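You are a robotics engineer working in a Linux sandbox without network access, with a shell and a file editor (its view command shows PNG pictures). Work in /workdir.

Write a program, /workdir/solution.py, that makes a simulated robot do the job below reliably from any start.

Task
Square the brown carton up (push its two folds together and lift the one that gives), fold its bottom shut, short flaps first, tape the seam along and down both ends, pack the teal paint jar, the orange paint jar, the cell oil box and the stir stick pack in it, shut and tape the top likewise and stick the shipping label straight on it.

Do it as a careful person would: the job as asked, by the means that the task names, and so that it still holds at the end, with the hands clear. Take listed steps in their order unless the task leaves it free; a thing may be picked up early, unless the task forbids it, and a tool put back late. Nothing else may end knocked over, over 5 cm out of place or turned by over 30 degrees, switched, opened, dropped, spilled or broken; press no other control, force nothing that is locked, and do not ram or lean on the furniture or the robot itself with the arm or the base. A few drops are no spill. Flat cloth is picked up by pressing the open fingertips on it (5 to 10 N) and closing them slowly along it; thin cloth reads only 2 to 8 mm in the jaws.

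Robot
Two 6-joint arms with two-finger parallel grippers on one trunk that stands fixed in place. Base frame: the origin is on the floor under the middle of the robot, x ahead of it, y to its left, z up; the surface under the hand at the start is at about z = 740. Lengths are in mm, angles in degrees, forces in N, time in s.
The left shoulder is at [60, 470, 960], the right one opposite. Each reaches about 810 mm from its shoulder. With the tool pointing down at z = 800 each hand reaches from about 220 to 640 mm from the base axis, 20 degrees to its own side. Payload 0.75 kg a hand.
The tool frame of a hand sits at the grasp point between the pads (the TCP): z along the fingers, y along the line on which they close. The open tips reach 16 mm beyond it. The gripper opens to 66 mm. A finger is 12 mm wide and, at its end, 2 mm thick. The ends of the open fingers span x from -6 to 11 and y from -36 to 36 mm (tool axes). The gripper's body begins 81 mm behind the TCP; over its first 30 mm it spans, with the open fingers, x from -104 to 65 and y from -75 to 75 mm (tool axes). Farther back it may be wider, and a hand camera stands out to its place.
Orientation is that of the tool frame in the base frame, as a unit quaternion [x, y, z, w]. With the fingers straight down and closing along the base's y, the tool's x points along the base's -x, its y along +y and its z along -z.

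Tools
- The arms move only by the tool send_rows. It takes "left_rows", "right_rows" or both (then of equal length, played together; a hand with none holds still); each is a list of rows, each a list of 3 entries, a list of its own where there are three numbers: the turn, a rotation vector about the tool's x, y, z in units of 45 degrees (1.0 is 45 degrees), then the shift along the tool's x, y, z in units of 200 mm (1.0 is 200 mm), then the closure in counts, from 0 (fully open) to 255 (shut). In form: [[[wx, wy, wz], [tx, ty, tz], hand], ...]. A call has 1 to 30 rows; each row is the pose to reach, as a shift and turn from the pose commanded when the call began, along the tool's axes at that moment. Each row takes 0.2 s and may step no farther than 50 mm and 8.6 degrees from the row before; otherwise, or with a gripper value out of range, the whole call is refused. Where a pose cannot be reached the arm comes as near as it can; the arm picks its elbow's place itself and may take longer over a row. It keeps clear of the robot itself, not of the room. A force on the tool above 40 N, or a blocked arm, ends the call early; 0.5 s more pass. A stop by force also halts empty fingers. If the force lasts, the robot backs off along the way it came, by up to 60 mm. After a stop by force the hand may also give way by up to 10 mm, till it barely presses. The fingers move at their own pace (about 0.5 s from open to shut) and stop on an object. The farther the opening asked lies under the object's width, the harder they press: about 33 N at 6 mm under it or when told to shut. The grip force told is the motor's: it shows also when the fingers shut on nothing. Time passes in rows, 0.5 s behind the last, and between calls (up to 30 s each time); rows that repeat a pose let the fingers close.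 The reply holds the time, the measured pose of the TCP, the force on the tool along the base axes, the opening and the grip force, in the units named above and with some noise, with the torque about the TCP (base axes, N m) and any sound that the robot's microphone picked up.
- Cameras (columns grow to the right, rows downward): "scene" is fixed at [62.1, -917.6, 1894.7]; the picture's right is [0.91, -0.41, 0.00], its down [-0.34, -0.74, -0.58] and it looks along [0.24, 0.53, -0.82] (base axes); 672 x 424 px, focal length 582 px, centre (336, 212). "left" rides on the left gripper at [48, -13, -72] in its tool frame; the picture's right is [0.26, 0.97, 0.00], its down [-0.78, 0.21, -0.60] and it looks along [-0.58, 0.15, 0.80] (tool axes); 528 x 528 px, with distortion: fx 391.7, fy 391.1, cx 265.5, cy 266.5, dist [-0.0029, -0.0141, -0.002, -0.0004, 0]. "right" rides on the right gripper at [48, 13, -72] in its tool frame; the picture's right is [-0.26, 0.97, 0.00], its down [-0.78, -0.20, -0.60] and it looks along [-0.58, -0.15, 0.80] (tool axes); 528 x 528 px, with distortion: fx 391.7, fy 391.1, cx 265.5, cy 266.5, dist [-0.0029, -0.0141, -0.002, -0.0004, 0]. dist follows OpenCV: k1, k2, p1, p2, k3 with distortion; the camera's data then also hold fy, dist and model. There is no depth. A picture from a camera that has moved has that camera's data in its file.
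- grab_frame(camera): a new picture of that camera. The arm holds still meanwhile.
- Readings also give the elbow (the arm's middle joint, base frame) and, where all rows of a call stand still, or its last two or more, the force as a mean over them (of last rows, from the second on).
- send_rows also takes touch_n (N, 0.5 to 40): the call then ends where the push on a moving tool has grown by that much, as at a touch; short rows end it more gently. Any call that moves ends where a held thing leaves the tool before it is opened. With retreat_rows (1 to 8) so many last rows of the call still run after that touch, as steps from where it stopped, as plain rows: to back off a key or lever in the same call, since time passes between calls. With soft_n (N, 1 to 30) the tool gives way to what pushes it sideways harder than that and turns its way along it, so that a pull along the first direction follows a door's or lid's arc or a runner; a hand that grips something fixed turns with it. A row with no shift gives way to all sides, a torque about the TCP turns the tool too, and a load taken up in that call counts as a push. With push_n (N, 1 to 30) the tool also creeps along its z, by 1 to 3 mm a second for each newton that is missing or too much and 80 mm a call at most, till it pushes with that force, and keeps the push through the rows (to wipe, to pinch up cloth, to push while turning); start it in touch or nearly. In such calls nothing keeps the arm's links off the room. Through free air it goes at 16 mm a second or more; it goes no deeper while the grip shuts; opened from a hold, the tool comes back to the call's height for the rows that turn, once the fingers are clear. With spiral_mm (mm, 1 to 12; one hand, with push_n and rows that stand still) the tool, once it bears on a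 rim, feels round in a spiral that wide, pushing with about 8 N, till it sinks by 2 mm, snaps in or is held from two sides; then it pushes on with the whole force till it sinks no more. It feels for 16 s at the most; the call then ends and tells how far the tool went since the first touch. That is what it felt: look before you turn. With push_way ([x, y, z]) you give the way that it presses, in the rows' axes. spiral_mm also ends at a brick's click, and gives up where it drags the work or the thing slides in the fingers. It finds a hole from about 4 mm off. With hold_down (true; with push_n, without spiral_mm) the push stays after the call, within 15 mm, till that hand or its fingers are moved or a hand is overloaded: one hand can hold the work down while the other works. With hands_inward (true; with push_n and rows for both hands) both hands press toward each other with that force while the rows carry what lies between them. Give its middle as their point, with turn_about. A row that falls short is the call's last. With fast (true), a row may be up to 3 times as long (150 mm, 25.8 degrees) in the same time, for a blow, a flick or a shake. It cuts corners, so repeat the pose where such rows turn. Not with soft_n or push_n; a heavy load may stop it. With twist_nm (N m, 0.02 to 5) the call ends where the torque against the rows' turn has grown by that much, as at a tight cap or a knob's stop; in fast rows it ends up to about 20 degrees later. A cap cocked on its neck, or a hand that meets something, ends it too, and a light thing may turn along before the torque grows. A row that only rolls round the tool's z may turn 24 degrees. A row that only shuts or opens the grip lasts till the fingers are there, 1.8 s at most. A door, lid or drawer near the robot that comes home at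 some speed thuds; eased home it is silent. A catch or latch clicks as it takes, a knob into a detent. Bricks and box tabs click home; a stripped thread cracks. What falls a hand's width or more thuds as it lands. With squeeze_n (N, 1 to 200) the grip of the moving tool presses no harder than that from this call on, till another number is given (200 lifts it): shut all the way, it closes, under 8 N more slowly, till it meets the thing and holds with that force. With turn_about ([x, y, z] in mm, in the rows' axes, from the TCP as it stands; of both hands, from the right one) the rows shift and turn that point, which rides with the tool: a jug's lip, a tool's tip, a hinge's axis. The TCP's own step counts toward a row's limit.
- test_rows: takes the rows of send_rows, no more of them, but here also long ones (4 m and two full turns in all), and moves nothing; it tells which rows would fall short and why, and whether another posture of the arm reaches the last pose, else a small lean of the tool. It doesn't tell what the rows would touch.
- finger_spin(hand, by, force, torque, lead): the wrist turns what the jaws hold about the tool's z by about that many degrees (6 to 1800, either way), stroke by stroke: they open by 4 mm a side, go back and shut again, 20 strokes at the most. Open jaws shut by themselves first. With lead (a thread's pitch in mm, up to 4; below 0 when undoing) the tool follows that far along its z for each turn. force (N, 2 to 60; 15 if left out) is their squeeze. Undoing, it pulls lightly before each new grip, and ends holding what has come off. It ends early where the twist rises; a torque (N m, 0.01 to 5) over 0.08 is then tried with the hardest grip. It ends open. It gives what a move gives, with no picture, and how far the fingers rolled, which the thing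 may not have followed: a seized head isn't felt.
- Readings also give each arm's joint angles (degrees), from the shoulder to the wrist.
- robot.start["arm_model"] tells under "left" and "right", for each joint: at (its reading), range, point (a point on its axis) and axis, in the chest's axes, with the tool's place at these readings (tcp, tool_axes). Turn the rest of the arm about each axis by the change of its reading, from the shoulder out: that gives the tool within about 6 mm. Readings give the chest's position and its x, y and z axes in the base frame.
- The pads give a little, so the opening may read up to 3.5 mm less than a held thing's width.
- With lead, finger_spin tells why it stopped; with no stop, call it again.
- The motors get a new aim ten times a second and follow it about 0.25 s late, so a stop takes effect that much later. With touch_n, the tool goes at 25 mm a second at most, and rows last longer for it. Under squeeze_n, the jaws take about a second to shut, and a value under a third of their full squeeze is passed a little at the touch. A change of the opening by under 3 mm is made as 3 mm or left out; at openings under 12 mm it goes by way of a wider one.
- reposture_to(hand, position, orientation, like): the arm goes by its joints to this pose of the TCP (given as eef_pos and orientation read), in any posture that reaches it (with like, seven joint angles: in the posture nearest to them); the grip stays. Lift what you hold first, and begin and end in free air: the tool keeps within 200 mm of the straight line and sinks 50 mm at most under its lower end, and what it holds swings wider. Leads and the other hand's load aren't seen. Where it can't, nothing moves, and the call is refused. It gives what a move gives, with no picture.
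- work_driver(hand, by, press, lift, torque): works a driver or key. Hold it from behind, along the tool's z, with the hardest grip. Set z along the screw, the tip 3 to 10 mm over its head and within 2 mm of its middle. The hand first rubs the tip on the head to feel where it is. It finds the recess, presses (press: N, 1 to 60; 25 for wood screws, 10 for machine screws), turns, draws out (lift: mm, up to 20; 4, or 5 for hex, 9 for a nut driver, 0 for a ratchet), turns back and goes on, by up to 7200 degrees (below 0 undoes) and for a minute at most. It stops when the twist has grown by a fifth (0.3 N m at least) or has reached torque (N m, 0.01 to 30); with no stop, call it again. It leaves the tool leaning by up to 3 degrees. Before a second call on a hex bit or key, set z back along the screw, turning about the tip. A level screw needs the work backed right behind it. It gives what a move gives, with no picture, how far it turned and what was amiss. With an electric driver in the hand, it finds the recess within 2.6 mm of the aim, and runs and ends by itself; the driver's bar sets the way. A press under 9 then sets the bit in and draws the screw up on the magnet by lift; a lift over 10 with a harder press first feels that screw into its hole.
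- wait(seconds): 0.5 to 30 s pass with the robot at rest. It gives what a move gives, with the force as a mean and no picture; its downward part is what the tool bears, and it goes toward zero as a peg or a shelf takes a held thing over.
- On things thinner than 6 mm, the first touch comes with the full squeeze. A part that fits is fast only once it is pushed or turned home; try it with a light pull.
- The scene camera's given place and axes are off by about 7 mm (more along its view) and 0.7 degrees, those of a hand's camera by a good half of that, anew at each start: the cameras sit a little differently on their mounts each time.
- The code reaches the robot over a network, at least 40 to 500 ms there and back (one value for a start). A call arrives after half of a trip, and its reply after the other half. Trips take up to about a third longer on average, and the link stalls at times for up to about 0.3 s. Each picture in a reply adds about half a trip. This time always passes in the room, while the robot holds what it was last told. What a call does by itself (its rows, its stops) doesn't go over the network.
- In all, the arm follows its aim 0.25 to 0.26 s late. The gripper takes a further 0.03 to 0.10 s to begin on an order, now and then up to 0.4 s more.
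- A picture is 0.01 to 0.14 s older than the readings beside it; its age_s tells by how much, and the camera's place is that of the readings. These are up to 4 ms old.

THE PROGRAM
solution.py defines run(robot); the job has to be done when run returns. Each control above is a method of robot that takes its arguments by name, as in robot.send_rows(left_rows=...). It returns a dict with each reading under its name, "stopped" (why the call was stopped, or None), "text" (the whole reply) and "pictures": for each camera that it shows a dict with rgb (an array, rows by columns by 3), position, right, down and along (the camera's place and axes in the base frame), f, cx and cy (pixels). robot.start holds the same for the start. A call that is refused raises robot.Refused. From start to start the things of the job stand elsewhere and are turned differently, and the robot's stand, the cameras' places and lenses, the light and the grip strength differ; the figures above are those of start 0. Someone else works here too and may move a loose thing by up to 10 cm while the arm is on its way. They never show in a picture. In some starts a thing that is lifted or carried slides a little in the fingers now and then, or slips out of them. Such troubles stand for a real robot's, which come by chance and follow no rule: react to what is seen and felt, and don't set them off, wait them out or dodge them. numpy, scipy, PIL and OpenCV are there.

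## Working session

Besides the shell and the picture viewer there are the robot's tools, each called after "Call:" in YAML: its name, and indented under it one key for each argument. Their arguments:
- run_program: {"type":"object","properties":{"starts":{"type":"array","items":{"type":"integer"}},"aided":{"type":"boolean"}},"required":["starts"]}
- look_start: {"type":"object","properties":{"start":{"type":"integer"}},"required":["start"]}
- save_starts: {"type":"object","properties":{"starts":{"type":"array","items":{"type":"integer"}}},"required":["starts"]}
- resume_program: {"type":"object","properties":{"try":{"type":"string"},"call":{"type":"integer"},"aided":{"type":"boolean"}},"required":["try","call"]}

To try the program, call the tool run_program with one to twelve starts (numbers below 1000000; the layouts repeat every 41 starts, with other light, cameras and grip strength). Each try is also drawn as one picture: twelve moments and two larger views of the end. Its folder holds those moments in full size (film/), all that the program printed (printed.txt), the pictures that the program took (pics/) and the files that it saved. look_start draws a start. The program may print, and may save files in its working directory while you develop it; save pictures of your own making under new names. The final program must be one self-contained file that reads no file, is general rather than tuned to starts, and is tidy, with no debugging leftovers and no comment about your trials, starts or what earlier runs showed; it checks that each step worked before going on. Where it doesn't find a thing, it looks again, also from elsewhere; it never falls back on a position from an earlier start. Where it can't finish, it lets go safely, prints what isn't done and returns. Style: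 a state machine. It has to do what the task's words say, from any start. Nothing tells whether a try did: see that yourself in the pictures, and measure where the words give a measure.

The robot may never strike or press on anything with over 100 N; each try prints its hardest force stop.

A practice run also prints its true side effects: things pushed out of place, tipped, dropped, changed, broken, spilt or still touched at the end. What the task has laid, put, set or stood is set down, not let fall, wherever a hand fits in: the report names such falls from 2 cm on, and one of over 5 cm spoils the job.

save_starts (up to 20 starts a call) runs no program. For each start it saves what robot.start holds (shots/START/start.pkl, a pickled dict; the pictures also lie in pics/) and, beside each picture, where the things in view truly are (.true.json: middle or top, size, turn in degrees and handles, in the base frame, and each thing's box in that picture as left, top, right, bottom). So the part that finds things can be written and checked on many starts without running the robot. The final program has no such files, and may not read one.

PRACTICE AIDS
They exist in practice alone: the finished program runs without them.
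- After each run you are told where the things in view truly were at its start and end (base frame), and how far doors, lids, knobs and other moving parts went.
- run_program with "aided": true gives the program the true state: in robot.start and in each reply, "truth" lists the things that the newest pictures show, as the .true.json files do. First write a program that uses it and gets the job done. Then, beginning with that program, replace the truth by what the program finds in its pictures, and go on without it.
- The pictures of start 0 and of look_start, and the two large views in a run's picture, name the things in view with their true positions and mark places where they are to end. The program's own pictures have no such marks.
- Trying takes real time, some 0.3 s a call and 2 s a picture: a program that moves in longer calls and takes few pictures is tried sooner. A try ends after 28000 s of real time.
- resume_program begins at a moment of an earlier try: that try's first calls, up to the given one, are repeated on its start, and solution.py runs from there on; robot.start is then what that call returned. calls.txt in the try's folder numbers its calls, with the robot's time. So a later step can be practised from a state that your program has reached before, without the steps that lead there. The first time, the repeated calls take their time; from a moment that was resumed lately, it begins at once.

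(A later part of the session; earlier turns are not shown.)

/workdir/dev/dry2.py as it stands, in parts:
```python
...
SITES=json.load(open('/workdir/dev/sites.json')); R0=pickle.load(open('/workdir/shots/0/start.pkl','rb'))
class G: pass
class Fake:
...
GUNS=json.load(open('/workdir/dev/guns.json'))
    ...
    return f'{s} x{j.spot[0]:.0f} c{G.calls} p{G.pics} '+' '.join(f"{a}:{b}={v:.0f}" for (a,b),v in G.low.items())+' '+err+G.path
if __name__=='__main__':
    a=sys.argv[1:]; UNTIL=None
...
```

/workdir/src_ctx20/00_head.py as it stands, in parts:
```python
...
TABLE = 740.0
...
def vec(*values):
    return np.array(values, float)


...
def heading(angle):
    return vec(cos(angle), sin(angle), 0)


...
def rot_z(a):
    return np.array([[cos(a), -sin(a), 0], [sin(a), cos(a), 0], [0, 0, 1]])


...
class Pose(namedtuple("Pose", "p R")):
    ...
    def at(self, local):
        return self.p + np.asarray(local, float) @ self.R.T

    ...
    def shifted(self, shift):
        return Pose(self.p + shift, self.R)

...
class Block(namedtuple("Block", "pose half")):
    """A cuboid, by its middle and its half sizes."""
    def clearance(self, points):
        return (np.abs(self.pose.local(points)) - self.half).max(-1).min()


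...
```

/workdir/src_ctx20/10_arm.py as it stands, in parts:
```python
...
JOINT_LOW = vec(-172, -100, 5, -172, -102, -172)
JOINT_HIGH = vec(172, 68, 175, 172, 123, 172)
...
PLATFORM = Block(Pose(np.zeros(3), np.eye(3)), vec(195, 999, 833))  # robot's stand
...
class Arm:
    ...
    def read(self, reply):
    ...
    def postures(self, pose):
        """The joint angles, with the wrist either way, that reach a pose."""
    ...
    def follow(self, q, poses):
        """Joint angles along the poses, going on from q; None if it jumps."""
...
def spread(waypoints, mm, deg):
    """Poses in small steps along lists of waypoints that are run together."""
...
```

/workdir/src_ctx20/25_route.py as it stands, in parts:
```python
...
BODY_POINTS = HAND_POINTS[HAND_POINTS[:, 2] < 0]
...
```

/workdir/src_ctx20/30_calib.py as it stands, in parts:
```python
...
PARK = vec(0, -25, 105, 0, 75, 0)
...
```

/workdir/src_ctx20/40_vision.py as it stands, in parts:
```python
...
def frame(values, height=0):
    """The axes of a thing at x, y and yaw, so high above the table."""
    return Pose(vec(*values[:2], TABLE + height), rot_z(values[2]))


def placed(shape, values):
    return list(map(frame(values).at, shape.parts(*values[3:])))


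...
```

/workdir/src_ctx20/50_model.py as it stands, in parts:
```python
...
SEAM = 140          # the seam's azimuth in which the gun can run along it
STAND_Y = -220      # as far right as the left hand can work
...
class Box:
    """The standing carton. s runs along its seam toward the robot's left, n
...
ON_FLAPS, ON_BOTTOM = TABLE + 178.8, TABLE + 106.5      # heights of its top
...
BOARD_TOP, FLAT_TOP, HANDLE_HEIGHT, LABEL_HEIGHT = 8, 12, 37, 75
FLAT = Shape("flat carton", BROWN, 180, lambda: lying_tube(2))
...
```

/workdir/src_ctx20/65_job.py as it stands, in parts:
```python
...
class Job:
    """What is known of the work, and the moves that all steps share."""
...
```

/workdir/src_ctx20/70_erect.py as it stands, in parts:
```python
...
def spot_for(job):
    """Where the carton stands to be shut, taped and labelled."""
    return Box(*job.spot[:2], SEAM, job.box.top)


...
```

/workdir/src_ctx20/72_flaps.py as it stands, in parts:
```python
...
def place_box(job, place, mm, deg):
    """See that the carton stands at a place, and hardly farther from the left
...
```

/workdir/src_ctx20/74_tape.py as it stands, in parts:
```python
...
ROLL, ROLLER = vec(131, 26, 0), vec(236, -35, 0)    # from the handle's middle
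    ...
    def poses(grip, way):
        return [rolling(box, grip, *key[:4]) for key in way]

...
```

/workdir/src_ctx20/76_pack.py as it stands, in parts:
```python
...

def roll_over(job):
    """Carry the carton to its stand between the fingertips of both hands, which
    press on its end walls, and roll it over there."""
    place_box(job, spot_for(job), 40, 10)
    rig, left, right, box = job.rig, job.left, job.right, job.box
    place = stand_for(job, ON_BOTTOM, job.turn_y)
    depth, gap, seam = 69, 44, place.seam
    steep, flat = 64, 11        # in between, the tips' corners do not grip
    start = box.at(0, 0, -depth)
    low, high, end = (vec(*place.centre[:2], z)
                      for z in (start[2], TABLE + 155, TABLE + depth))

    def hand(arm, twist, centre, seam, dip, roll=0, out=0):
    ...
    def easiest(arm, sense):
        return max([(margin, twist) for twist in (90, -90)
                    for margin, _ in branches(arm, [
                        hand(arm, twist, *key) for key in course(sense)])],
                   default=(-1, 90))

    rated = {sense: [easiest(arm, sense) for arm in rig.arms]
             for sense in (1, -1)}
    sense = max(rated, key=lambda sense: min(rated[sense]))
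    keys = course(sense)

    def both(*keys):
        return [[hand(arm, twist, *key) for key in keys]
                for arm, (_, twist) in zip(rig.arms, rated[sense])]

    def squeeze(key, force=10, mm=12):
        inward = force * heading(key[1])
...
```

```bash
cd /workdir/dev; cat > to.py <<'E'
from dry2 import *
import re
src=open('/workdir/src/76_pack.py').read()
body=src[src.index('def roll_over'):src.index('    sense = max(rated')].replace('    place_box(job, spot_for(job), 40, 10)\n','').replace('def roll_over','def probe')+'    return rated, hand, course\n'
exec(body,core.__dict__)
def make(s,rng):
    S=SITES[s]; edge=max(S['e']+12,228)
    j=G.job=Job(Fake())
    for a in j.rig.arms: a.goal=a.q=PARK
    label=vec(*S['label']); gun=vec(*GUNS.get(str(s),[edge+130,min(-540,placed(FLAT,vec(*S['flat']))[1][:,1].min()-205),0]))
    roll=frame(gun).shifted(rot_z(gun[2])@ROLL); feeder=frame(label).shifted(15*heading(label[2]))
    for arm in j.rig.arms: arm.obstacles=[PLATFORM,Block(feeder,vec(72,59,LABEL_HEIGHT)),Block(roll,vec(50,50,63))]
    j.spot=vec(np.clip(edge+122,350,415),np.clip(label[1],-140,-120),TABLE); j.turn_y=np.clip(roll.p[1]+335,STAND_Y,-130)
    j.box=Box(*j.spot[:2],SEAM,ON_FLAPS); return j
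def detail(arm,poses):
    dense=spread([[poses[0]]+list(poses)],25,6)[0]; swept=np.vstack([p.at(BODY_POINTS) for p in dense])
    out='room'+str([round(b.clearance(swept)) for b in arm.obstacles])
    for q in arm.postures(poses[0]):
        k=max(k for k in range(len(dense)+1) if k==0 or arm.follow(q,dense[:k]))
        path=np.array(arm.follow(q,dense[:k])); out+=f' | {k}/{len(dense)} lo{(path-JOINT_LOW).min(0).round()} hi{(JOINT_HIGH-path).min(0).round()} q5 {np.abs(path[:,4]).min():.0f}'
    return out
if __name__=='__main__':
    j=make(30,None); j.box=Box(416,-105,145,ON_FLAPS); print(j.spot,j.turn_y)
    rated,hand,course=core.probe(j); print(rated)
    for sense in(1,-1):
        for arm in j.rig.arms:
            for tw in(90,-90): print(sense,arm.name,tw,detail(arm,[hand(arm,tw,*k) for k in course(sense)]))
    print([(s,round(max(min(v)[0] for v in core.probe(make(s,None))[0].values()))) for s in range(41)])
E
python to.py
```

```text
[ 415. -120.  740.] -220.0
{1: [(np.float64(10.762594523555322), -90), (-1, 90)], -1: [(-1, 90), (-1, 90)]}
1 left 90 room[81, 73, 319] | 19/60 lo[224. 124.  54. 151. 132.   3.] hi[102.  22.  87. 112.  69. 214.] q5 30 | 9/60 lo[236. 124.  75. 331.  48. 282.] hi[102.  36.  87.   1. 166.  34.] q5 43
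1 left -90 room[81, 73, 319] | 60/60 lo[221. 124.  54. 151. 131. 113.] hi[102.  11.  87.  38.  69.  34.] q5 29 | 9/60 lo[236. 124.  75. 331.  48. 102.] hi[102.  36.  87.   1. 166. 214.] q5 43
1 right 90 room[121, 146, 45]
1 right -90 room[121, 147, 33]
-1 left 90 room[81, 73, 319] | 19/60 lo[224. 124.  54. 151. 132.   3.] hi[102.  22.  87. 112.  69. 214.] q5 30 | 9/60 lo[236. 124.  75. 331.  48. 282.] hi[102.  36.  87.   1. 166.  34.] q5 43
-1 left -90 room[81, 73, 319] | 44/60 lo[221. 124.  54. 151. 131.   5.] hi[102.  17.  87.  38.  69.  34.] q5 29 | 9/60 lo[236. 124.  75. 331.  48. 102.] hi[102.  36.  87.   1. 166. 214.] q5 43
-1 right 90 room[121, 146, 51]
-1 right -90 room[121, 147, 33]
[(0, 14), (1, 14), (2, 14), (3, 11), (4, 12), (5, 14), (6, 8), (7, 14), (8, 14), (9, 14), (10, 8), (11, 14), (12, 14), (13, 8), (14, 14), (15, 20), (16, 14), (17, 14), (18, 12), (19, 14), (20, 11), (21, 14), (22, 8), (23, 14), (24, 14), (25, 8), (26, 14), (27, 14), (28, 16), (29, 11), (30, 11), (31, 14), (32, 8), (33, 14), (34, 14), (35, 14), (36, 8), (37, 14), (38, 10), (39, 14), (40, 14)]
```

```bash
cd /workdir; cat src/76_pack.py
```

```text
# ---------------------------------------------------------------- packing

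def roll_over(job):
    """Carry the carton to its stand between the fingertips of both hands, which
    press on its end walls, and roll it over there."""
    place_box(job, spot_for(job), 40, 10)
    rig, left, right, box = job.rig, job.left, job.right, job.box
    place = stand_for(job, ON_BOTTOM, job.turn_y)
    depth, gap, seam = 69, 44, place.seam
    steep, flat = 64, 11        # in between, the tips' corners do not grip
    start = box.at(0, 0, -depth)
    low, high, end = (vec(*place.centre[:2], z)
                      for z in (start[2], TABLE + 155, TABLE + depth))

    def hand(arm, twist, centre, seam, dip, roll=0, out=0):
        az = seam if arm is right else seam + 180
        middle = centre - (HALF_LONG - 1 + out) * heading(az)
        level = tips_at(middle, aim(az, 0, twist + arm.side * roll))
        return level.turned(aim(az, dip) @ aim(az, 0).T,
                            middle + (gap / 2 + 1) * UP)

    def course(sense):
        return ([(start + up * UP, box.seam, steep, 0, 16) for up in (70, 0)]
                + [(start + up * UP, box.seam, steep) for up in (0, 14)]
                + [((start + low) / 2 + 14 * UP, (box.seam + seam) / 2, steep),
                   (low + 10 * UP, seam, 55), (low, seam, 45), (low, seam, flat)]
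                + [(high, seam, 0, sense * roll) for roll in (0, 60, 120, 180)]
                + [(end + up * UP, seam, flat, 180) for up in (12, -2)])

    def easiest(arm, sense):
        return max([(margin, twist) for twist in (90, -90)
                    for margin, _ in branches(arm, [
                        hand(arm, twist, *key) for key in course(sense)])],
                   default=(-1, 90))

    rated = {sense: [easiest(arm, sense) for arm in rig.arms]
             for sense in (1, -1)}
    sense = max(rated, key=lambda sense: min(rated[sense]))
    keys = course(sense)

    def both(*keys):
        return [[hand(arm, twist, *key) for key in keys]
                for arm, (_, twist) in zip(rig.arms, rated[sense])]

    def squeeze(key, force=10, mm=12):
        inward = force * heading(key[1])
        rig.move(*both(key), relax=False, push={left: -inward, right: inward},
                 mm=mm, deg=5)
        require(norm(left.pose.p - right.pose.p)
                > norm(left.target.p - right.target.p) - 13,
                "the carton slipped from between the hands")

    left.grip = right.grip = closure(gap)
    for arm, poses in zip(rig.arms, both(*keys)):
        job.enter(arm, poses)
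    job.confirm_box(left, right)
    rig.move(*both(keys[1]), mm=20)
    rig.settle(left, right)
    squeeze(keys[2], force=3, mm=5)
    for key in keys[2:-2]:
        squeeze(key)
    job.flaps = ALL_UP
    job.stands(place)
    for key in keys[-2:]:
        squeeze(key)
    rig.move(*both((end, seam, flat, 180, 8)), mm=5)
    rig.move(*both((end + 40 * UP, seam, 20, 180, 14),
                   (end + 130 * UP, seam, 25, 180, 35)))


def turn_over(job):
    if job.box.top == ON_FLAPS:
        roll_over(job)
    require(max(job.find_box()) < 20, "the carton does not stand open")


def holding(good, foot, axes):
    """The pose with the fingertips well below the top of a good."""
    depth = min(20, good.size[2] - 10)
    middle = foot + (good.size[2] - depth / 2) * UP
    return tips_at(middle - depth / 2 * axes[:, 2] / axes[2, 2], axes)


def sides(good, thing):
    """The azimuths in which the fingers can point to take a good."""
    if good.round:
        return range(5, 360, 30)
    return azimuth(thing.R[:, 0]) + vec(0, 180)


def footing(job, good):
    """The height of what a good stands on."""
    place = frame(job.seen[BOARD.name]).local(frame(job.seen[good.name]).p)
    return BOARD_TOP if np.abs(place).max() < 100 else 0


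def find_good(job, good):
    shape = good_shape(good, footing(job, good))
    return frame(job.find_again(shape, job.left, distance=300))


def pick(job, arm, good, ways):
    """Take a good. ways(its pose) gives the options, each a list of poses from
    above the grasp on; the chosen one is returned."""
    rig, foot = job.rig, footing(job, good)
    shape = good_shape(good, foot)
    thing = frame(job.find_again(shape, arm, distance=300), foot)
    arm.grip = closure(good.size[1] + 18)
    poses, above = job.enter(arm, *ways(thing))[1:], arm.goal
    rig.reach(arm, poses[0].raised(45), mm=20)
    seen = frame(job.confirm(shape, arm, within=8), foot)
    poses[0] = poses[0].shifted(seen.p - thing.p)
    require(rig.track(**{arm.name: [poses[0].raised(up) for up in (28, 14, 0)]},
                      limit=20), f"the fingers met the {good.name}")
    job.grasp(arm, above, squeeze_n=14)
    check_grip(arm, good.name, good.size[1])
    arm.carry(1, outline=[(x * good.size[0], 0, 45) for x in (-.5, .5)])
    return poses


def bring(job, arm, good, way, mm=20):
    job.rig.go(arm, way, mm=mm)
    check_grip(arm, good.name, good.size[1])


def release(job, arm, good, place):
    rig = job.rig
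    bring(job, arm, good, place.raised(22), mm=12)
    rig.settle(arm)
    rig.track(**{arm.name: [place.raised(10)]})
    rig.go(arm, place, mm=5, relax=False)
    arm.carry()
    del job.taken[arm]
    rig.grip(arm, closure(good.size[1] + 9), squeeze_n=200)
    rig.go(arm, place.raised(30), mm=10, relax=False)


def crowding(job, good, box):
    """How much room the hand lacks between a good and the carton."""
    return max(0, RELAY - (frame(job.seen[good.name]).p - box.centre) @ box.along)


def pass_on(job, good):
    """The left hand sets a good down beside the carton."""
    left, box = job.left, job.box
    relay = box.at(RELAY, 0, TABLE - box.top)

    def ways(thing):
        require(crowding(job, good, box) < 20,
                f"the {good.name} is too close to the carton")
        return [[grasp.raised(90), grasp, grasp.raised(55), put.raised(63), put]
                for dip in (80, 70, 90, 60) for roll in (0, 180)
                for az in sides(good, thing)
                for grasp in [holding(good, thing.p, aim(az, dip, roll))]
                for put in [holding(good, relay, box.aim(-90, dip, roll))]]

    poses = pick(job, left, good, ways)
    bring(job, left, good, poses[1], mm=12)
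    bring(job, left, good, poses[2])
    release(job, left, good, poses[3])
    job.seen[good.name] = vec(*relay[:2], box.seam - 90)
    job.rig.go(left, poses[3].shifted(40 * box.along + 110 * UP))
    job.park(left)


def stow(job, good):
    """The right hand puts a good from beside the carton into it."""
    right, box = job.right, job.box
    s, n, height = good.place
    facing, high = -90 * np.sign(n), 246 - good.size[2]
    put = holding(good, box.at(s, n, TABLE + height - box.top),
                  rot_z(box.seam + facing) @ rot_y(FITTING_DIP - good.dip)
                  @ rot_x(max(0, s / 3.5)) @ aim(0, good.dip))
    over = put.shifted((high - height) * UP - (s * box.along + n * box.across) / 3)

    def ways(thing):
        az = min(sides(good, thing),
                 key=lambda az: abs(wrap(az - box.seam + 90)))
        grasp = holding(good, thing.p + good.ahead * heading(az), aim(az, good.dip))
        lifted = Pose(grasp.p + high * UP, aim(az, FITTING_DIP))
        between = Pose((lifted.p + over.p) / 2, box.aim(facing / 2 - 45, FITTING_DIP))
        return [[lifted, grasp, lifted, between, over, put.raised(75), put]]

    poses = pick(job, right, good, ways)
    bring(job, right, good, poses[0].raised(20), mm=8)
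    bring(job, right, good, poses[1:4])
    job.packed.add(good)
    bring(job, right, good, poses[4], mm=14)
    release(job, right, good, put)
    job.rig.go(right, over)


def stands_out(view, places, colour):
    """Whether a colour shows at some places, more vivid than their ground."""
    rgb = sample(view.rgb, view.pixels(places)) / view.grey
    hue, saturation, value = cv2.split(
        cv2.cvtColor(rgb.astype(np.float32), cv2.COLOR_RGB2HSV))
    chroma = saturation * value
    ground, peak = np.percentile(
        chroma * (np.abs(wrap(hue - colour[0])) < 25), (50, 96))
    return peak - ground > .8 * np.median(chroma)


def shows_in_box(job, good):
    """Look down into the open carton for a good."""
    right, box = job.right, job.box
    right.grip = OPEN
    job.enter(right, *[[Pose(box.at(-20, -10, 170), box.aim(-75, dip))]
                       for dip in (108, 100)])
    floor = box.at(*np.mgrid[-88:89:4, -60:61:4][..., None], -70)
    return stands_out(job.rig.look(right), floor, good.colour)


def pack(job, good):
    if good not in job.packed:
        find_good(job, good)
        stand = stand_for(job, ON_BOTTOM)
        x, y, top = stand.at(-crowding(job, good, stand), 0, 0)
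        place_box(job, Box(x, y, stand.seam, top), 18, 12)
        pass_on(job, good)
        stow(job, good)
    if not shows_in_box(job, good):
        job.packed.remove(good)
        raise Trouble(f"the {good.name} is not in the carton")
```

```bash
cd /workdir; cat dev/to.py; cat src/50_model.py; cat dev/exp.py
```

```text
from dry2 import *
import re
src=open('/workdir/src/76_pack.py').read()
body=src[src.index('def roll_over'):src.index('    sense = max(rated')].replace('    place_box(job, spot_for(job), 40, 10)\n','').replace('def roll_over','def probe')+'    return rated, hand, course\n'
exec(body,core.__dict__)
def make(s,rng):
    S=SITES[s]; edge=max(S['e']+12,228)
    j=G.job=Job(Fake())
    for a in j.rig.arms: a.goal=a.q=PARK
    label=vec(*S['label']); gun=vec(*GUNS.get(str(s),[edge+130,min(-540,placed(FLAT,vec(*S['flat']))[1][:,1].min()-205),0]))
    roll=frame(gun).shifted(rot_z(gun[2])@ROLL); feeder=frame(label).shifted(15*heading(label[2]))
    for arm in j.rig.arms: arm.obstacles=[PLATFORM,Block(feeder,vec(72,59,LABEL_HEIGHT)),Block(roll,vec(50,50,63))]
    j.spot=vec(np.clip(edge+122,350,415),np.clip(label[1],-140,-120),TABLE); j.turn_y=np.clip(roll.p[1]+335,STAND_Y,-130)
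    j.box=Box(*j.spot[:2],SEAM,ON_FLAPS); return j
def detail(arm,poses):
    dense=spread([[poses[0]]+list(poses)],25,6)[0]; swept=np.vstack([p.at(BODY_POINTS) for p in dense])
    out='room'+str([round(b.clearance(swept)) for b in arm.obstacles])
    for q in arm.postures(poses[0]):
        k=max(k for k in range(len(dense)+1) if k==0 or arm.follow(q,dense[:k]))
        path=np.array(arm.follow(q,dense[:k])); out+=f' | {k}/{len(dense)} lo{(path-JOINT_LOW).min(0).round()} hi{(JOINT_HIGH-path).min(0).round()} q5 {np.abs(path[:,4]).min():.0f}'
    return out
if __name__=='__main__':
    j=make(30,None); j.box=Box(416,-105,145,ON_FLAPS); print(j.spot,j.turn_y)
    rated,hand,course=core.probe(j); print(rated)
    for sense in(1,-1):
        for arm in j.rig.arms:
            for tw in(90,-90): print(sense,arm.name,tw,detail(arm,[hand(arm,tw,*k) for k in course(sense)]))
    print([(s,round(max(min(v)[0] for v in core.probe(make(s,None))[0].values()))) for s in range(41)])
# ---------------------------------------------------------------- the carton

LONG, SHORT, WALL, FLAP, CARD = 210.0, 150.0, 101.0, 75.0, 3.5
HALF_LONG, HALF_SHORT = LONG / 2 + CARD, SHORT / 2 + CARD
SEAM = 140          # the seam's azimuth in which the gun can run along it
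STAND_Y = -220      # as far right as the left hand can work
RELAY = 208         # where, along the seam, goods pass from hand to hand
NEAR, FAR = RIGHT, LEFT = -1, 1


class Box:
    """The standing carton. s runs along its seam toward the robot's left, n
    across it away from the robot, and h up from the top of its shut flaps."""

    def __init__(self, x, y, seam, top):
        self.seam, self.top = seam, top
        self.centre = vec(x, y, top)
        self.along, self.across = heading(seam), heading(seam - 90)
        self.block = Block(frame((x, y, seam)),
                           vec(HALF_LONG, HALF_SHORT, top - TABLE))

    def at(self, s, n, h):
        return self.centre + s * self.along + n * self.across + h * UP

    def aim(self, off_seam, dip, roll=0):
        return aim(self.seam + off_seam, dip, roll)

    def on_short(self, end, angle, radius, n=0.0):
        """A point just outside the short flap that is folded by an angle."""
        inward = radius * sin(angle) - 5 * cos(angle)
        return self.at(end * (LONG / 2 + 2 - inward), n,
                       radius * cos(angle) + 4 * sin(angle) - 5)

    def on_long(self, side, angle, radius, s=0.0):
        inward = radius * sin(angle) - 5 * cos(angle)
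        return self.at(s, side * (SHORT / 2 + 2 - inward),
                       radius * cos(angle) + 2 * sin(angle) - 2)


ON_FLAPS, ON_BOTTOM = TABLE + 178.8, TABLE + 106.5      # heights of its top


# A good's size is its length, its width in the jaws and its height. The jaws
# take it so far ahead of its middle, at a dip, and come to a place in the carton
# (s, n, height over the table) that leaves it out of the short flaps' way. The
# hand fits in there at FITTING_DIP, facing the nearer long wall.
Good = namedtuple("Good", "name colour size round ahead dip place")
GOODS = (
    Good("teal paint jar", TEAL, (54, 54, 42), True, 0, 68, (-15, 42, 18)),
    Good("orange paint jar", ORANGE, (54, 54, 42), True, 0, 68, (-15, -28, 18)),
    Good("cell oil box", PURPLE, (75, 40, 36), False, 0, 68, (-4, -33, 50)),
    Good("stir stick pack", YELLOW, (105, 40, 26), False, 40, 86, (41, 50, 37)))
FITTING_DIP = 68


def cuboid(length, width, low, high):
    return np.array(list(product((-length / 2, length / 2),
                                 (-width / 2, width / 2), (low, high))))


def drum(diameter, low, high):
    return np.array([diameter / 2 * heading(angle) + z * UP
                     for angle in range(0, 360, 15) for z in (low, high)])


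def good_shape(good, foot):
    """The sides of a box may be too dark to show its colour."""
    length, width, height = good.size

    def box(shade=0):
        low = (height - 1) * (1 + np.tanh(shade / 4)) / 2
        return [cuboid(length, width, foot + low, foot + height)]

    def jar():
        return [drum(50, foot, foot + 31), drum(width, foot + 31, foot + height)]

    return (Shape(good.name, good.colour, 1, jar) if good.round
            else Shape(good.name, good.colour, 180, box, more=1))


def lying_tube(skew):
    rise = SHORT * vec(cos(skew), 0, sin(skew))
    return [np.vstack([base, base + rise]) - (SHORT / 2, 0, 0)
            for base in (cuboid(LONG + 3 + 4 * sin(skew), WALL, 0, 6),
                         cuboid(LONG - 5 + 12 * sin(skew), WALL + 2 * FLAP, 0, 6))]


def standing_tube(top, left, right):
    """The carton with its upper short flaps at two angles. Its values are its
    skew and the angles of the long flaps."""
    def flap(az, half, width, angle, hinge):
        plate = cuboid(CARD, width, 0, FLAP) @ rot_y(-angle).T
        return (plate + (half + CARD / 2, 0, top - TABLE - hinge)) @ rot_z(az).T

    def parts(skew, near, far):
        return [part + np.outer(part[:, 1], (sin(skew), cos(skew) - 1, 0))
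                for part in (
                    cuboid(2 * HALF_LONG, 2 * HALF_SHORT, 1, top - TABLE - 5),
                    flap(90, SHORT / 2, LONG, near, 3),
                    flap(-90, SHORT / 2, LONG, far, 3),
                    flap(0, LONG / 2, SHORT - 4, left, 7),
                    flap(180, LONG / 2, SHORT - 4, right, 7))]

    return Shape("carton", BROWN, 180, parts)


ALL_UP, SHORTS_DOWN = (0, 0, 0, 0), (0, 0, 88, 88)
SPRUNG, ALL_DOWN = (45, 45, 88, 88), (88, 88, 90, 90)

FLAT_HALF = vec((LONG + SHORT) / 2, WALL / 2 + FLAP)
BOARD_TOP, FLAT_TOP, HANDLE_HEIGHT, LABEL_HEIGHT = 8, 12, 37, 75
FLAT = Shape("flat carton", BROWN, 180, lambda: lying_tube(2))
LYING = Shape("opened carton", BROWN, 360, lying_tube)
BOARD = Shape("order board", BROWN, 180,
              lambda longer: [cuboid(195 + longer, 195 - longer, 0, BOARD_TOP)])
LABEL = Shape("label", WHITE, 180,
              lambda: [cuboid(114, 76, LABEL_HEIGHT - .5, LABEL_HEIGHT)])
STUCK = Shape("label on the carton", WHITE, 180,
              lambda: [cuboid(114, 76, 106, 106.5)])
GUN = Shape("tape gun", RED, 360, lambda: [cuboid(128, 18, 23, 51) + (3, 0, 0),
                                           drum(72, 62, 63) + (126, 27, 0)])

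from hook import *
FIRST=None; LAST='square up'
def run(robot):
    j=begin(robot); D.top=True; D.tries=5
    steps(j,FIRST or getattr(j,'state','calibrate'),LAST)
```

```bash
cd /workdir; sed -n 1,140p src/72_flaps.py; grep -n "def stand_for" -A22 src/70_erect.py; cat src/90_main.py
```

```text
def left_strokes(box):
    """The left hand's options to fold the left short flap. Its open jaws, close
    to the side that is held, keep the tube square."""
    def way(roll):
        def stroke(angles, radius, n):
            return [tips_at(box.on_short(LEFT, angle, radius, n),
                            box.aim(180, 32 + angle / 11, roll))
                    for angle in angles]

        return (stroke([-55], 85, 40)
                + stroke((-20, -4, 10, 23, 36, 49, 60), 58, 40)
                + stroke([5], 58, 40)
                + stroke((5, 35, 55, 75, 93, 110, 70), 43, 0)
                + [stroke([70], 43, 0)[0].backed(80)])

    return way(180), way(0)


def push_left_short(job):
    """Fold the left short flap while the right hand holds the far flap."""
    rig, left = job.rig, job.left
    left.grip = closure(36)
    poses = job.enter(left, *left_strokes(job.box))
    rig.reach(left, poses[1])
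    rig.track(left=poses[2:8], limit=22)
    rig.go(left, poses[8:10], mm=20)
    rig.track(left=poses[10:-2], limit=22)
    rig.go(left, poses[-2:], mm=20)


def hand_over(job):
    """The left hand takes the near flap; the right one lets its flap go."""
    rig, left, right, box = job.rig, job.left, job.right, job.box
    vice = job.enter(left, *[
        [pose.backed(70), pose] for roll in (180, 0)
        for pose in [tips_at(box.at(77, -77, 42), box.aim(180, 27, roll))]])
    rig.settle(left)
    rig.go(left, vice[1], mm=14)
    rig.grip(left, SHUT, push={left: -UP})
    check_grip(left, "flap", CARD)
    rig.grip(right, closure(30))
    rig.go(right, Pose(right.target.p + 72 * UP - 8 * box.across,
                       turn(8 * box.along) @ right.target.R))


def inside(box, end, inset, h, n=14, lean=0):
    """The pose with the fingertips so far from an end wall, between the long
    flaps, and leaning toward that wall."""
    return tips_at(box.at(end * (LONG / 2 - inset), n, h),
                   turn(lean * end * box.across) @ box.aim(-90, 80))


def push_right_short(job):
    """Fold the right short flap. The fingertip slides outward on it, since a
    drag toward the hinge would pull the tube askew and jam the flap."""
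    rig, left, right, box = job.rig, job.left, job.right, job.box

    def stroke(angles, n, radius=58):
        return [tips_at(box.on_short(RIGHT, angle, radius, n), box.aim(-90, 80))
                for angle in angles]

    right.grip = SHUT
    job.enter(right, [inside(box, RIGHT, -35, 100, -50),
                      inside(box, RIGHT, -30, 50, -50),
                      inside(box, LEFT, 12, -45, lean=14)])
    rig.reach(right, inside(box, RIGHT, -28, 52, -50))
    rig.track([left.target], stroke((-5, 15, 33, 50, 60), -50))
    rig.go(right, stroke([5], -50) + stroke([5], 14), mm=20)
    rig.track([left.target], stroke((35, 55, 72), 14, 53) + stroke([88], 14)
              + stroke((104, 80), 14, 62))


def crease(job, end):
    """Press a short flap deep into the carton, so that it stays flat; farther
    while the carton is an open tube, which gives way. It may jam at first."""
    rig, left, right, box = job.rig, job.left, job.right, job.box
    last = 5 if box.top == ON_FLAPS else 12
    stroke = [inside(box, end, inset, h, lean=14) for inset, h in (
        (34, -17), (28, -29), (20, -37), (14, -41), (last + 2, -42), (last, -42),
        (last, -42))]
    for _ in range(3):
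        rig.go(right, inside(box, end, 36, 0), mm=15)
        rig.track([left.target], stroke, limit=25)
        inset = LONG / 2 - end * (right.tips - box.centre) @ box.along
        rig.go(right, [inside(box, end, 36, -25), inside(box, end, 55, 55)], mm=20)
        if inset < 18:
            return
    raise Trouble("a short flap does not go in far enough")


def fold_shorts(job):
    """Fold both short flaps while a long flap is held, and take the carton to
    the place where it is taped."""
    rig, right = job.rig, job.right
    place_box(job, stand_for(job, job.box.top), 40, 14)
    if ease(job.left, *left_strokes(job.box)) < 6:
        place_box(job, stand_for(job, job.box.top, STAND_Y + 25), 15, 5)
    take_flap(job, FAR)
    push_left_short(job)
    hand_over(job)
    job.flaps = max(job.flaps, (0, 0, 55, 0))
    job.find_box(right)
    push_right_short(job)
    job.flaps = SHORTS_DOWN
    crease(job, RIGHT)
    rig.go(right, inside(job.box, LEFT, 36, 55))
    crease(job, LEFT)
    rig.go(right, inside(job.box, RIGHT, 80, 100))
    take_flap(job, NEAR, check=False)
    leave_vice(job)
    carry(job, spot_for(job))


def take_flap(job, side, check=True):
    rig, right, box = job.rig, job.right, job.box
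    right.grip = closure(40)
    pinch = job.enter(right, *[
        [tips_at(box.at(0, 77 * side, FLAP + up), box.aim(-90, 90, roll))
         for up in (20, -50)] for roll in (90, -90)])
    rig.settle(right)
    if check:
        job.confirm_box(job.left)
    rig.go(right, pinch[1], mm=15)
    rig.grip(right, SHUT)
    check_grip(right, "flap", CARD)


def leave_vice(job):
    rig, left = job.rig, job.left
    rig.grip(left, closure(30))
    rig.go(left, [left.target.backed(55), left.target.backed(75).raised(50)])
    job.park(left)


def carry(job, box):
    """Move the carton to a place by the flap in the right hand, and let go."""
    rig, right, old = job.rig, job.right, job.box
    lift = 22 if box.top == ON_FLAPS else 0
    start = right.target.raised(lift)
    way = [start.turned(rot_z(share * (box.seam - old.seam)), old.centre)
6:def stand_for(job, top, y=STAND_Y):
7-    """Where the carton stands to be packed and have its short flaps folded."""
8-    return Box(max(job.spot[0] - 10, 360), y, 95, top)
9-
10-
11-def spot_for(job):
12-    """Where the carton stands to be shut, taped and labelled."""
13-    return Box(*job.spot[:2], SEAM, job.box.top)
14-
15-
16-def approach(fold, outward, axes):
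17-    return [tips_at(fold + 10 * outward + up * UP, axes) for up in (100, 0)]
18-
19-
20-def blocking_ways(left, values):
21-    """The left hand's options to hold against the flat carton's left fold."""
22-    flat = frame(values)
23-    fold, (along, deep, _) = flat.at((-FLAT_HALF[0], PUSH_LINE, 0)), flat.R.T
24-    radial = azimuth(fold - left.shoulder)
25-    return [approach(fold, -along, axes)
26-            + [tips_at(fold + 70 * along + 150 * UP, turn(-28 * deep) @ axes)]
27-            for share in (0, .25)
28-            for axes in [aim(values[2] + share * (radial - values[2]), 64, -90)]]


# ---------------------------------------------------------------- the states

def let_go(job):
    """Put back what the hands hold and take them clear of the work."""
    rig = job.rig
    job.taken = {arm: taken for arm, taken in job.taken.items()
                 if arm.gap > taken.gap / 2 - 2}
    for arm in rig.arms:
        if arm not in job.taken:
            arm.carry()
            with suppress(Trouble):
                rig.grip(arm, closure(arm.gap + 12), relax=True, squeeze_n=200)
    for arm in (job.right, job.left):
        steep = arm.target.R[2, 2] < -.8
        with suppress(Trouble):
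            if arm.tips[2] < TABLE + 270 and not steep:
                rig.go(arm, arm.target.backed(45), mm=15)
        with suppress(Trouble):
            while headroom(arm, arm.goal, job.heaps) < 10:
                rig.go(arm, arm.target.raised(50), mm=15)
        with suppress(Trouble):
            if arm in job.taken:
                job.put_back(arm)
            job.park(arm)


# What a state does, the next state, and the state to go on from after trouble.
State = namedtuple("State", "action then retry", defaults=[None])
STATES = {
    "calibrate": State(lambda job: calibrate(job.rig), "survey"),
    "survey": State(survey, "clear space"),
    "clear space": State(clear_space, "bring carton"),
    "bring carton": State(bring_flat, "square up"),
    "square up": State(open_carton, "stand up", "bring carton"),
    "stand up": State(stand_carton, "fold bottom short flaps"),
    "fold bottom short flaps": State(fold_shorts, "fold bottom long flaps"),
    "fold bottom long flaps": State(fold_longs, "tape bottom"),
    "tape bottom": State(tape, "turn over"),
    "turn over": State(turn_over, "pack teal jar"),
    "pack teal jar": State(partial(pack, good=GOODS[0]), "pack orange jar"),
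    "pack orange jar": State(partial(pack, good=GOODS[1]), "pack cell oil"),
    "pack cell oil": State(partial(pack, good=GOODS[2]), "pack stir sticks"),
    "pack stir sticks": State(partial(pack, good=GOODS[3]), "fold top short flaps"),
    "fold top short flaps": State(fold_shorts, "fold top long flaps"),
    "fold top long flaps": State(fold_longs, "tape top"),
    "tape top": State(tape, "stick label"),
    "stick label": State(stick_label, "check label", "check label"),
    "check label": State(find_label, "press label", "stick label"),
    "press label": State(press_label, "restore board", "check label"),
    "restore board": State(restore_board, None)}
ATTEMPTS = 6


def step(job, name, troubles):
    """Work one state. Returns the next one, or None at the end."""
    state = STATES[name]
    try:
        state.action(job)
        return state.then
    except (Trouble, ValueError, cv2.error) as trouble:
        print(f"{name}: {trouble}")
    troubles[name] += 1
    if troubles[name] < ATTEMPTS:
        let_go(job)
        return state.retry or name
    names = list(STATES)
    first = min(names.index(name), names.index(state.retry or name))
    print("not done:", ", ".join(names[first:]))
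    return None


def run(robot):
    job, troubles = Job(robot), Counter()
    name = "calibrate"
    while name:
        name = step(job, name, troubles)
    let_go(job)
```

```bash
cd /workdir; grep -n "def branches" -A40 src/*.py | cut -d- -f3- ; grep -n "def enter" -A45 src/65_job.py; grep -n "def postures" -A40 src/10_arm.py; grep -n "JOINT_LOW\s*=\|JOINT_HIGH\s*=" src/*.py
```

```text
src/25_route.py:24:def branches(arm, poses):
    """(margin, first posture) for the ways to run through the poses."""
    dense = spread([[poses[0]] + list(poses)], 25, 6)[0]
    swept = np.vstack([pose.at(BODY_POINTS) for pose in dense])
    room = min(block.clearance(swept) for block in arm.obstacles)
    found = []
    for q in arm.postures(poses[0]):
        path = arm.follow(q, dense)
        if path and room > 0:
            found.append((min(min(arm.margin(x), abs(x[4]) + 3,
                                  x[2] - CRANK - 5, room) for x in path), q))
    return found


def ease(arm, *options):
    """The margin with which an arm can run through the best list of poses."""
    return max([margin for poses in options
                for margin, _ in branches(arm, poses)], default=-1)


def choose(arm, options, enough=15):
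    """The list of poses, and its first posture, that suits the arm best."""
    rated = [(min(margin, enough) - .02 * np.abs(q - arm.goal).sum() - .3 * i,
              i, q) for i, poses in enumerate(options)
             for margin, q in branches(arm, poses)]
    if not rated:
        raise Trouble(f"out of the {arm.name} arm's reach")
    _, i, q = max(rated, key=lambda entry: entry[0])
    return options[i], q


def route(arm, goal, heaps):
    """Postures by which the arm swings to the goal and keeps its headroom."""
    def lifted(q, by):
        return q + vec(0, -.55, -.3, 0, 0, 0) * by

    need = min(10, headroom(arm, arm.goal, heaps) - 8,
               headroom(arm, goal, heaps) - 8)
    middle = (arm.goal + goal) / 2
    ways = [[]] + [[lifted(middle, by)] for by in (10, 20, 35)] + [
        [lifted(arm.goal, by), lifted(goal, by)] for by in (10, 20, 35, 50)]
34:    def enter(self, arm, *options, enough=15):
35-        """Swing to the start of the best of some lists of poses; return it."""
36-        poses, posture = choose(arm, options, enough)
37-        self.swing(arm, posture)
38-        return poses
39-
40-    def park(self, *arms):
41-        for arm in arms:
42-            if np.abs(arm.goal - PARK).max() > 1:
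43-                self.swing(arm, PARK)
44-
45-    def grasp(self, arm, above, **options):
46-        """Shut the hand, which has come down from the posture above."""
47-        self.rig.grip(arm, SHUT, **options)
48-        self.taken[arm] = Taken(above, arm.target, arm.gap)
49-
50-    def put_back(self, arm):
51-        """Return what a hand holds to its place."""
52-        above, grasp, _ = self.taken[arm]
53-        self.swing(arm, above)
54-        self.rig.go(arm, grasp.raised(55), mm=15)
55-        arm.carry()
56-        self.rig.go(arm, grasp, mm=8)
57-        del self.taken[arm]
58-        self.rig.grip(arm, OPEN, squeeze_n=200)
59-        self.rig.go(arm, arm.forward(above), mm=20)
60-
61-    def watch(self, arm, point, distance, *azimuths):
62-        """Take a picture with the point a little above the fingertips."""
63-        def facing(axes):
64-            camera = Pose(np.zeros(3), axes).then(arm.mount)
65-            sight = camera.R @ unit((0, -.22, 1))
66-            return [Pose(point - distance * sight - camera.p, axes)]
67-
68-        arm.grip = OPEN
69-        self.enter(arm, *[facing(aim(az, dip))
70-                          for az in azimuths or [azimuth(point - arm.shoulder)]
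71-                          for dip in (80, 70, 60, 50, 90)])
72-        return self.rig.look(arm)
73-
74-    def overview(self, *arms):
75-        """Pictures of the table from high up, and from the scene camera."""
76-        views = []
77-        for arm in arms:
78-            arm.grip = OPEN
79-            for waist in OVERVIEW[arm.name]:
90:    def postures(self, pose):
91-        """The joint angles, with the wrist either way, that reach a pose."""
92-        pose = self.stand.inverse().then(pose)
93-        wrist = pose.p - HAND * pose.R[:, 2] - self.shoulder
94-        c = (wrist @ wrist - UPPER_ARM ** 2 - FOREARM ** 2) / (
95-            2 * UPPER_ARM * FOREARM)
96-        if abs(c) > 1:
97-            return []
98-        bend = np.degrees(np.arccos(c))
99-        rise = (azimuth([norm(wrist[:2]), wrist[2]])
100-                + azimuth([UPPER_ARM + FOREARM * c, FOREARM * sin(bend)]))
101-        m = (rot_z(azimuth(wrist)) @ rot_y(bend - rise)).T @ pose.R \
102-            @ TOOL_AXES.T
103-        pitch = np.degrees(np.arccos(np.clip(m[0, 0], -1, 1)))
104-        found = [vec(self.side * azimuth(wrist), 90 - CRANK - rise,
105-                     bend + CRANK,
106-                     self.side * azimuth([-s * m[2, 0], s * m[1, 0]]),
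107-                     s * pitch,
108-                     self.side * azimuth([s * m[0, 2], s * m[0, 1]]))
109-                 for s in (1, -1)]
110-        return [q for q in found if self.margin(q) >= 0]
111-
112-    def margin(self, q):
113-        """How far the nearest joint is from its limit."""
114-        raw = q - self.offset
115-        return min((raw - JOINT_LOW).min(), (JOINT_HIGH - raw).min())
116-
117-    def follow(self, q, poses):
118-        """Joint angles along the poses, going on from q; None if it jumps."""
119-        path = []
120-        for pose in poses:
121-            options = self.postures(pose)
122-            if not options:
123-                return None
124-            best = min(options, key=lambda x: np.abs(x - q).sum())
125-            if np.abs(best - q).max() > (50 if abs(q[4]) > 8 else 100):
126-                return None
127-            path.append(best)
128-            q = best
129-        return path
130-
src/10_arm.py:4:JOINT_LOW = vec(-172, -100, 5, -172, -102, -172)
src/10_arm.py:5:JOINT_HIGH = vec(172, 68, 175, 172, 123, 172)
```

```bash
cd /workdir; sed -n 140,200p src/72_flaps.py; grep -n "def slide_box" -A45 src/68_room.py; cd dev; time python to.py
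```

```text
    way = [start.turned(rot_z(share * (box.seam - old.seam)), old.centre)
           .shifted(share * (box.centre - old.centre))
           for share in np.linspace(0, 1, 5)]
    rig.go(right, way, mm=14, deg=5)
    rig.reach(right, way[-1].raised(-.85 * lift), mm=12)
    rig.grip(right, closure(30))
    rig.go(right, right.target.raised(75))
    job.stands(box)


def place_box(job, place, mm, deg):
    """See that the carton stands at a place, and hardly farther from the left
    arm. Returns its flaps' angles."""
    for _ in range(4):
        flaps, box = job.find_box(), job.box
        off, askew = box.centre - place.centre, abs(box.seam - place.seam)
        if norm(off) < mm and off[1] > -16 and askew < deg:
            return flaps
        if flaps[0] < 20:
            take_flap(job, NEAR)
            carry(job, place)
        else:
            slide_box(job, place, askew > deg - 1)
    raise Trouble("the carton cannot be brought to its place")


def fold_longs(job):
    """Fold the far long flap against the right hand, then the near one while
    the left hand bears down on the far one."""
    place_box(job, spot_for(job), 25, 8)
    rig, left, right, box = job.rig, job.left, job.right, job.box

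    def stroke(side, axes):
        poses = [tips_at(box.on_long(side, angle, radius, 10), axes)
                 for angle, radius in ((-28, 56), (42, 63), (58, 55), (88, 50))]
        return [poses[0].backed(70), *poses, poses[-1].backed(100)]

    def fold(arm, side, poses):
        """Push level until the crease has yielded, and only then down."""
        def behind():
            return side * (arm.pose.p - arm.target.p) @ box.across

        rig.go(arm, poses[2], mm=10, push={arm: -4.5 * side * box.across})
        for _ in range(5):
            if behind() > 8:
                rig.settle(arm, gain=.5)
        require(behind() < 12, "a long flap does not give")
        rig.go(arm, poses[3:-1], mm=7, push={arm: -10 * UP})

    left.grip = right.grip = SHUT
    near = job.enter(right, *[stroke(NEAR, box.aim(az, 50, roll))
                              for az in (-60, -90) for roll in (0, 180)])
    far = job.enter(left, *[stroke(FAR, box.aim(az, 49, roll))
                            for az in (115, 135, 150) for roll in (-90, 90)])
    job.confirm_box(left, right)
    rig.move(far[1], near[1], mm=20)
    rig.go(right, tips_at(box.on_long(NEAR, 8, 36, 10), near[0].R), mm=10)
    rig.settle(left, right)
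    fold(left, FAR, far)
    rig.move(far[-2], push={left: -20 * UP - 4 * box.across})
    rig.go(right, near[1], mm=10)
62:def slide_box(job, place, turning):
63-    """Slide the shut carton to a place; to turn it, with a hand on each long
64-    flap and no farther right than they both reach."""
65-    old, new = (vec(*box.centre[:2], box.seam) for box in (job.box, place))
66-    height = place.top - TABLE
67-    if turning:
68-        new[1] = max(new[1], STAND_Y + 40)
69-    if turning and old[1] > STAND_Y:
70-        slide(job, {job.left: track_of((80, -22, height), old, new),
71-                    job.right: track_of((-80, 22, height), old, new)}, 13)
72-    else:
73-        new = shift(job, (0, 0, height), old, vec(*new[:2], old[2]))
74-    job.stands(Box(*new, place.top))
75-
76-
77-def move_board(job, goal, local):
78-    """Slide the order board to a place by a point on it; in short strokes,
79-    since the fingers slip toward the goods."""
80-    stalls = 0
81-    for _ in range(9):
82-        board = job.seen[BOARD.name]
83-        way = vec(*goal - board[:2], 0, 0)
84-        if norm(way) < 16:
85-            return
86-        guess = shift(job, (*local[:2], BOARD_TOP), board,
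87-                      board + min(norm(way) + stalls * SLACK, 70) * unit(way))
88-        job.park(job.right)
89-        moved = norm((job.locate(BOARD, guess, job.left) - board)[:2])
90-        stalls = stalls + 1 if moved < 6 else 0
91-    raise Trouble("the order board does not follow the fingers")
92-
93-
94-def clear_space(job):
95-    """Slide the order board out of the way of the work. It stays straight if
96-    it is taken near its centre of weight, which lies toward the jars."""
97-    board = job.find_again(BOARD, job.left)
98-    places = {good: frame(board).inverse().then(find_good(job, good)) for good in GOODS}
99-    centre = 16 * unit(sum(places[good].p for good in GOODS if good.round))
100-
101-    def room(point, good):
102-        length, width, _ = good.size
103-        along, across, _ = np.abs(places[good].local(point))
104-        return np.hypot(max(0, along - (length - width) / 2), across) - width / 2
105-
106-    def cost(point):
107-        return norm(point - centre) - 9 * min(30, *(room(point, g) for g in GOODS))
[ 415. -120.  740.] -220.0
{1: [(np.float64(10.762594523555322), -90), (-1, 90)], -1: [(-1, 90), (-1, 90)]}
1 left 90 room[81, 73, 319] | 19/60 lo[224. 124.  54. 151. 132.   3.] hi[102.  22.  87. 112.  69. 214.] q5 30 | 9/60 lo[236. 124.  75. 331.  48. 282.] hi[102.  36.  87.   1. 166.  34.] q5 43
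1 left -90 room[81, 73, 319] | 60/60 lo[221. 124.  54. 151. 131. 113.] hi[102.  11.  87.  38.  69.  34.] q5 29 | 9/60 lo[236. 124.  75. 331.  48. 102.] hi[102.  36.  87.   1. 166. 214.] q5 43
1 right 90 room[121, 146, 45]
1 right -90 room[121, 147, 33]
-1 left 90 room[81, 73, 319] | 19/60 lo[224. 124.  54. 151. 132.   3.] hi[102.  22.  87. 112.  69. 214.] q5 30 | 9/60 lo[236. 124.  75. 331.  48. 282.] hi[102.  36.  87.   1. 166.  34.] q5 43
-1 left -90 room[81, 73, 319] | 44/60 lo[221. 124.  54. 151. 131.   5.] hi[102.  17.  87.  38.  69.  34.] q5 29 | 9/60 lo[236. 124.  75. 331.  48. 102.] hi[102.  36.  87.   1. 166. 214.] q5 43
-1 right 90 room[121, 146, 51]
-1 right -90 room[121, 147, 33]
[(0, 14), (1, 14), (2, 14), (3, 11), (4, 12), (5, 14), (6, 8), (7, 14), (8, 14), (9, 14), (10, 8), (11, 14), (12, 14), (13, 8), (14, 14), (15, 20), (16, 14), (17, 14), (18, 12), (19, 14), (20, 11), (21, 14), (22, 8), (23, 14), (24, 14), (25, 8), (26, 14), (27, 14), (28, 16), (29, 11), (30, 11), (31, 14), (32, 8), (33, 14), (34, 14), (35, 14), (36, 8), (37, 14), (38, 10), (39, 14), (40, 14)]
real	0m3.252s
user	0m3.224s
sys	0m0.028s
```

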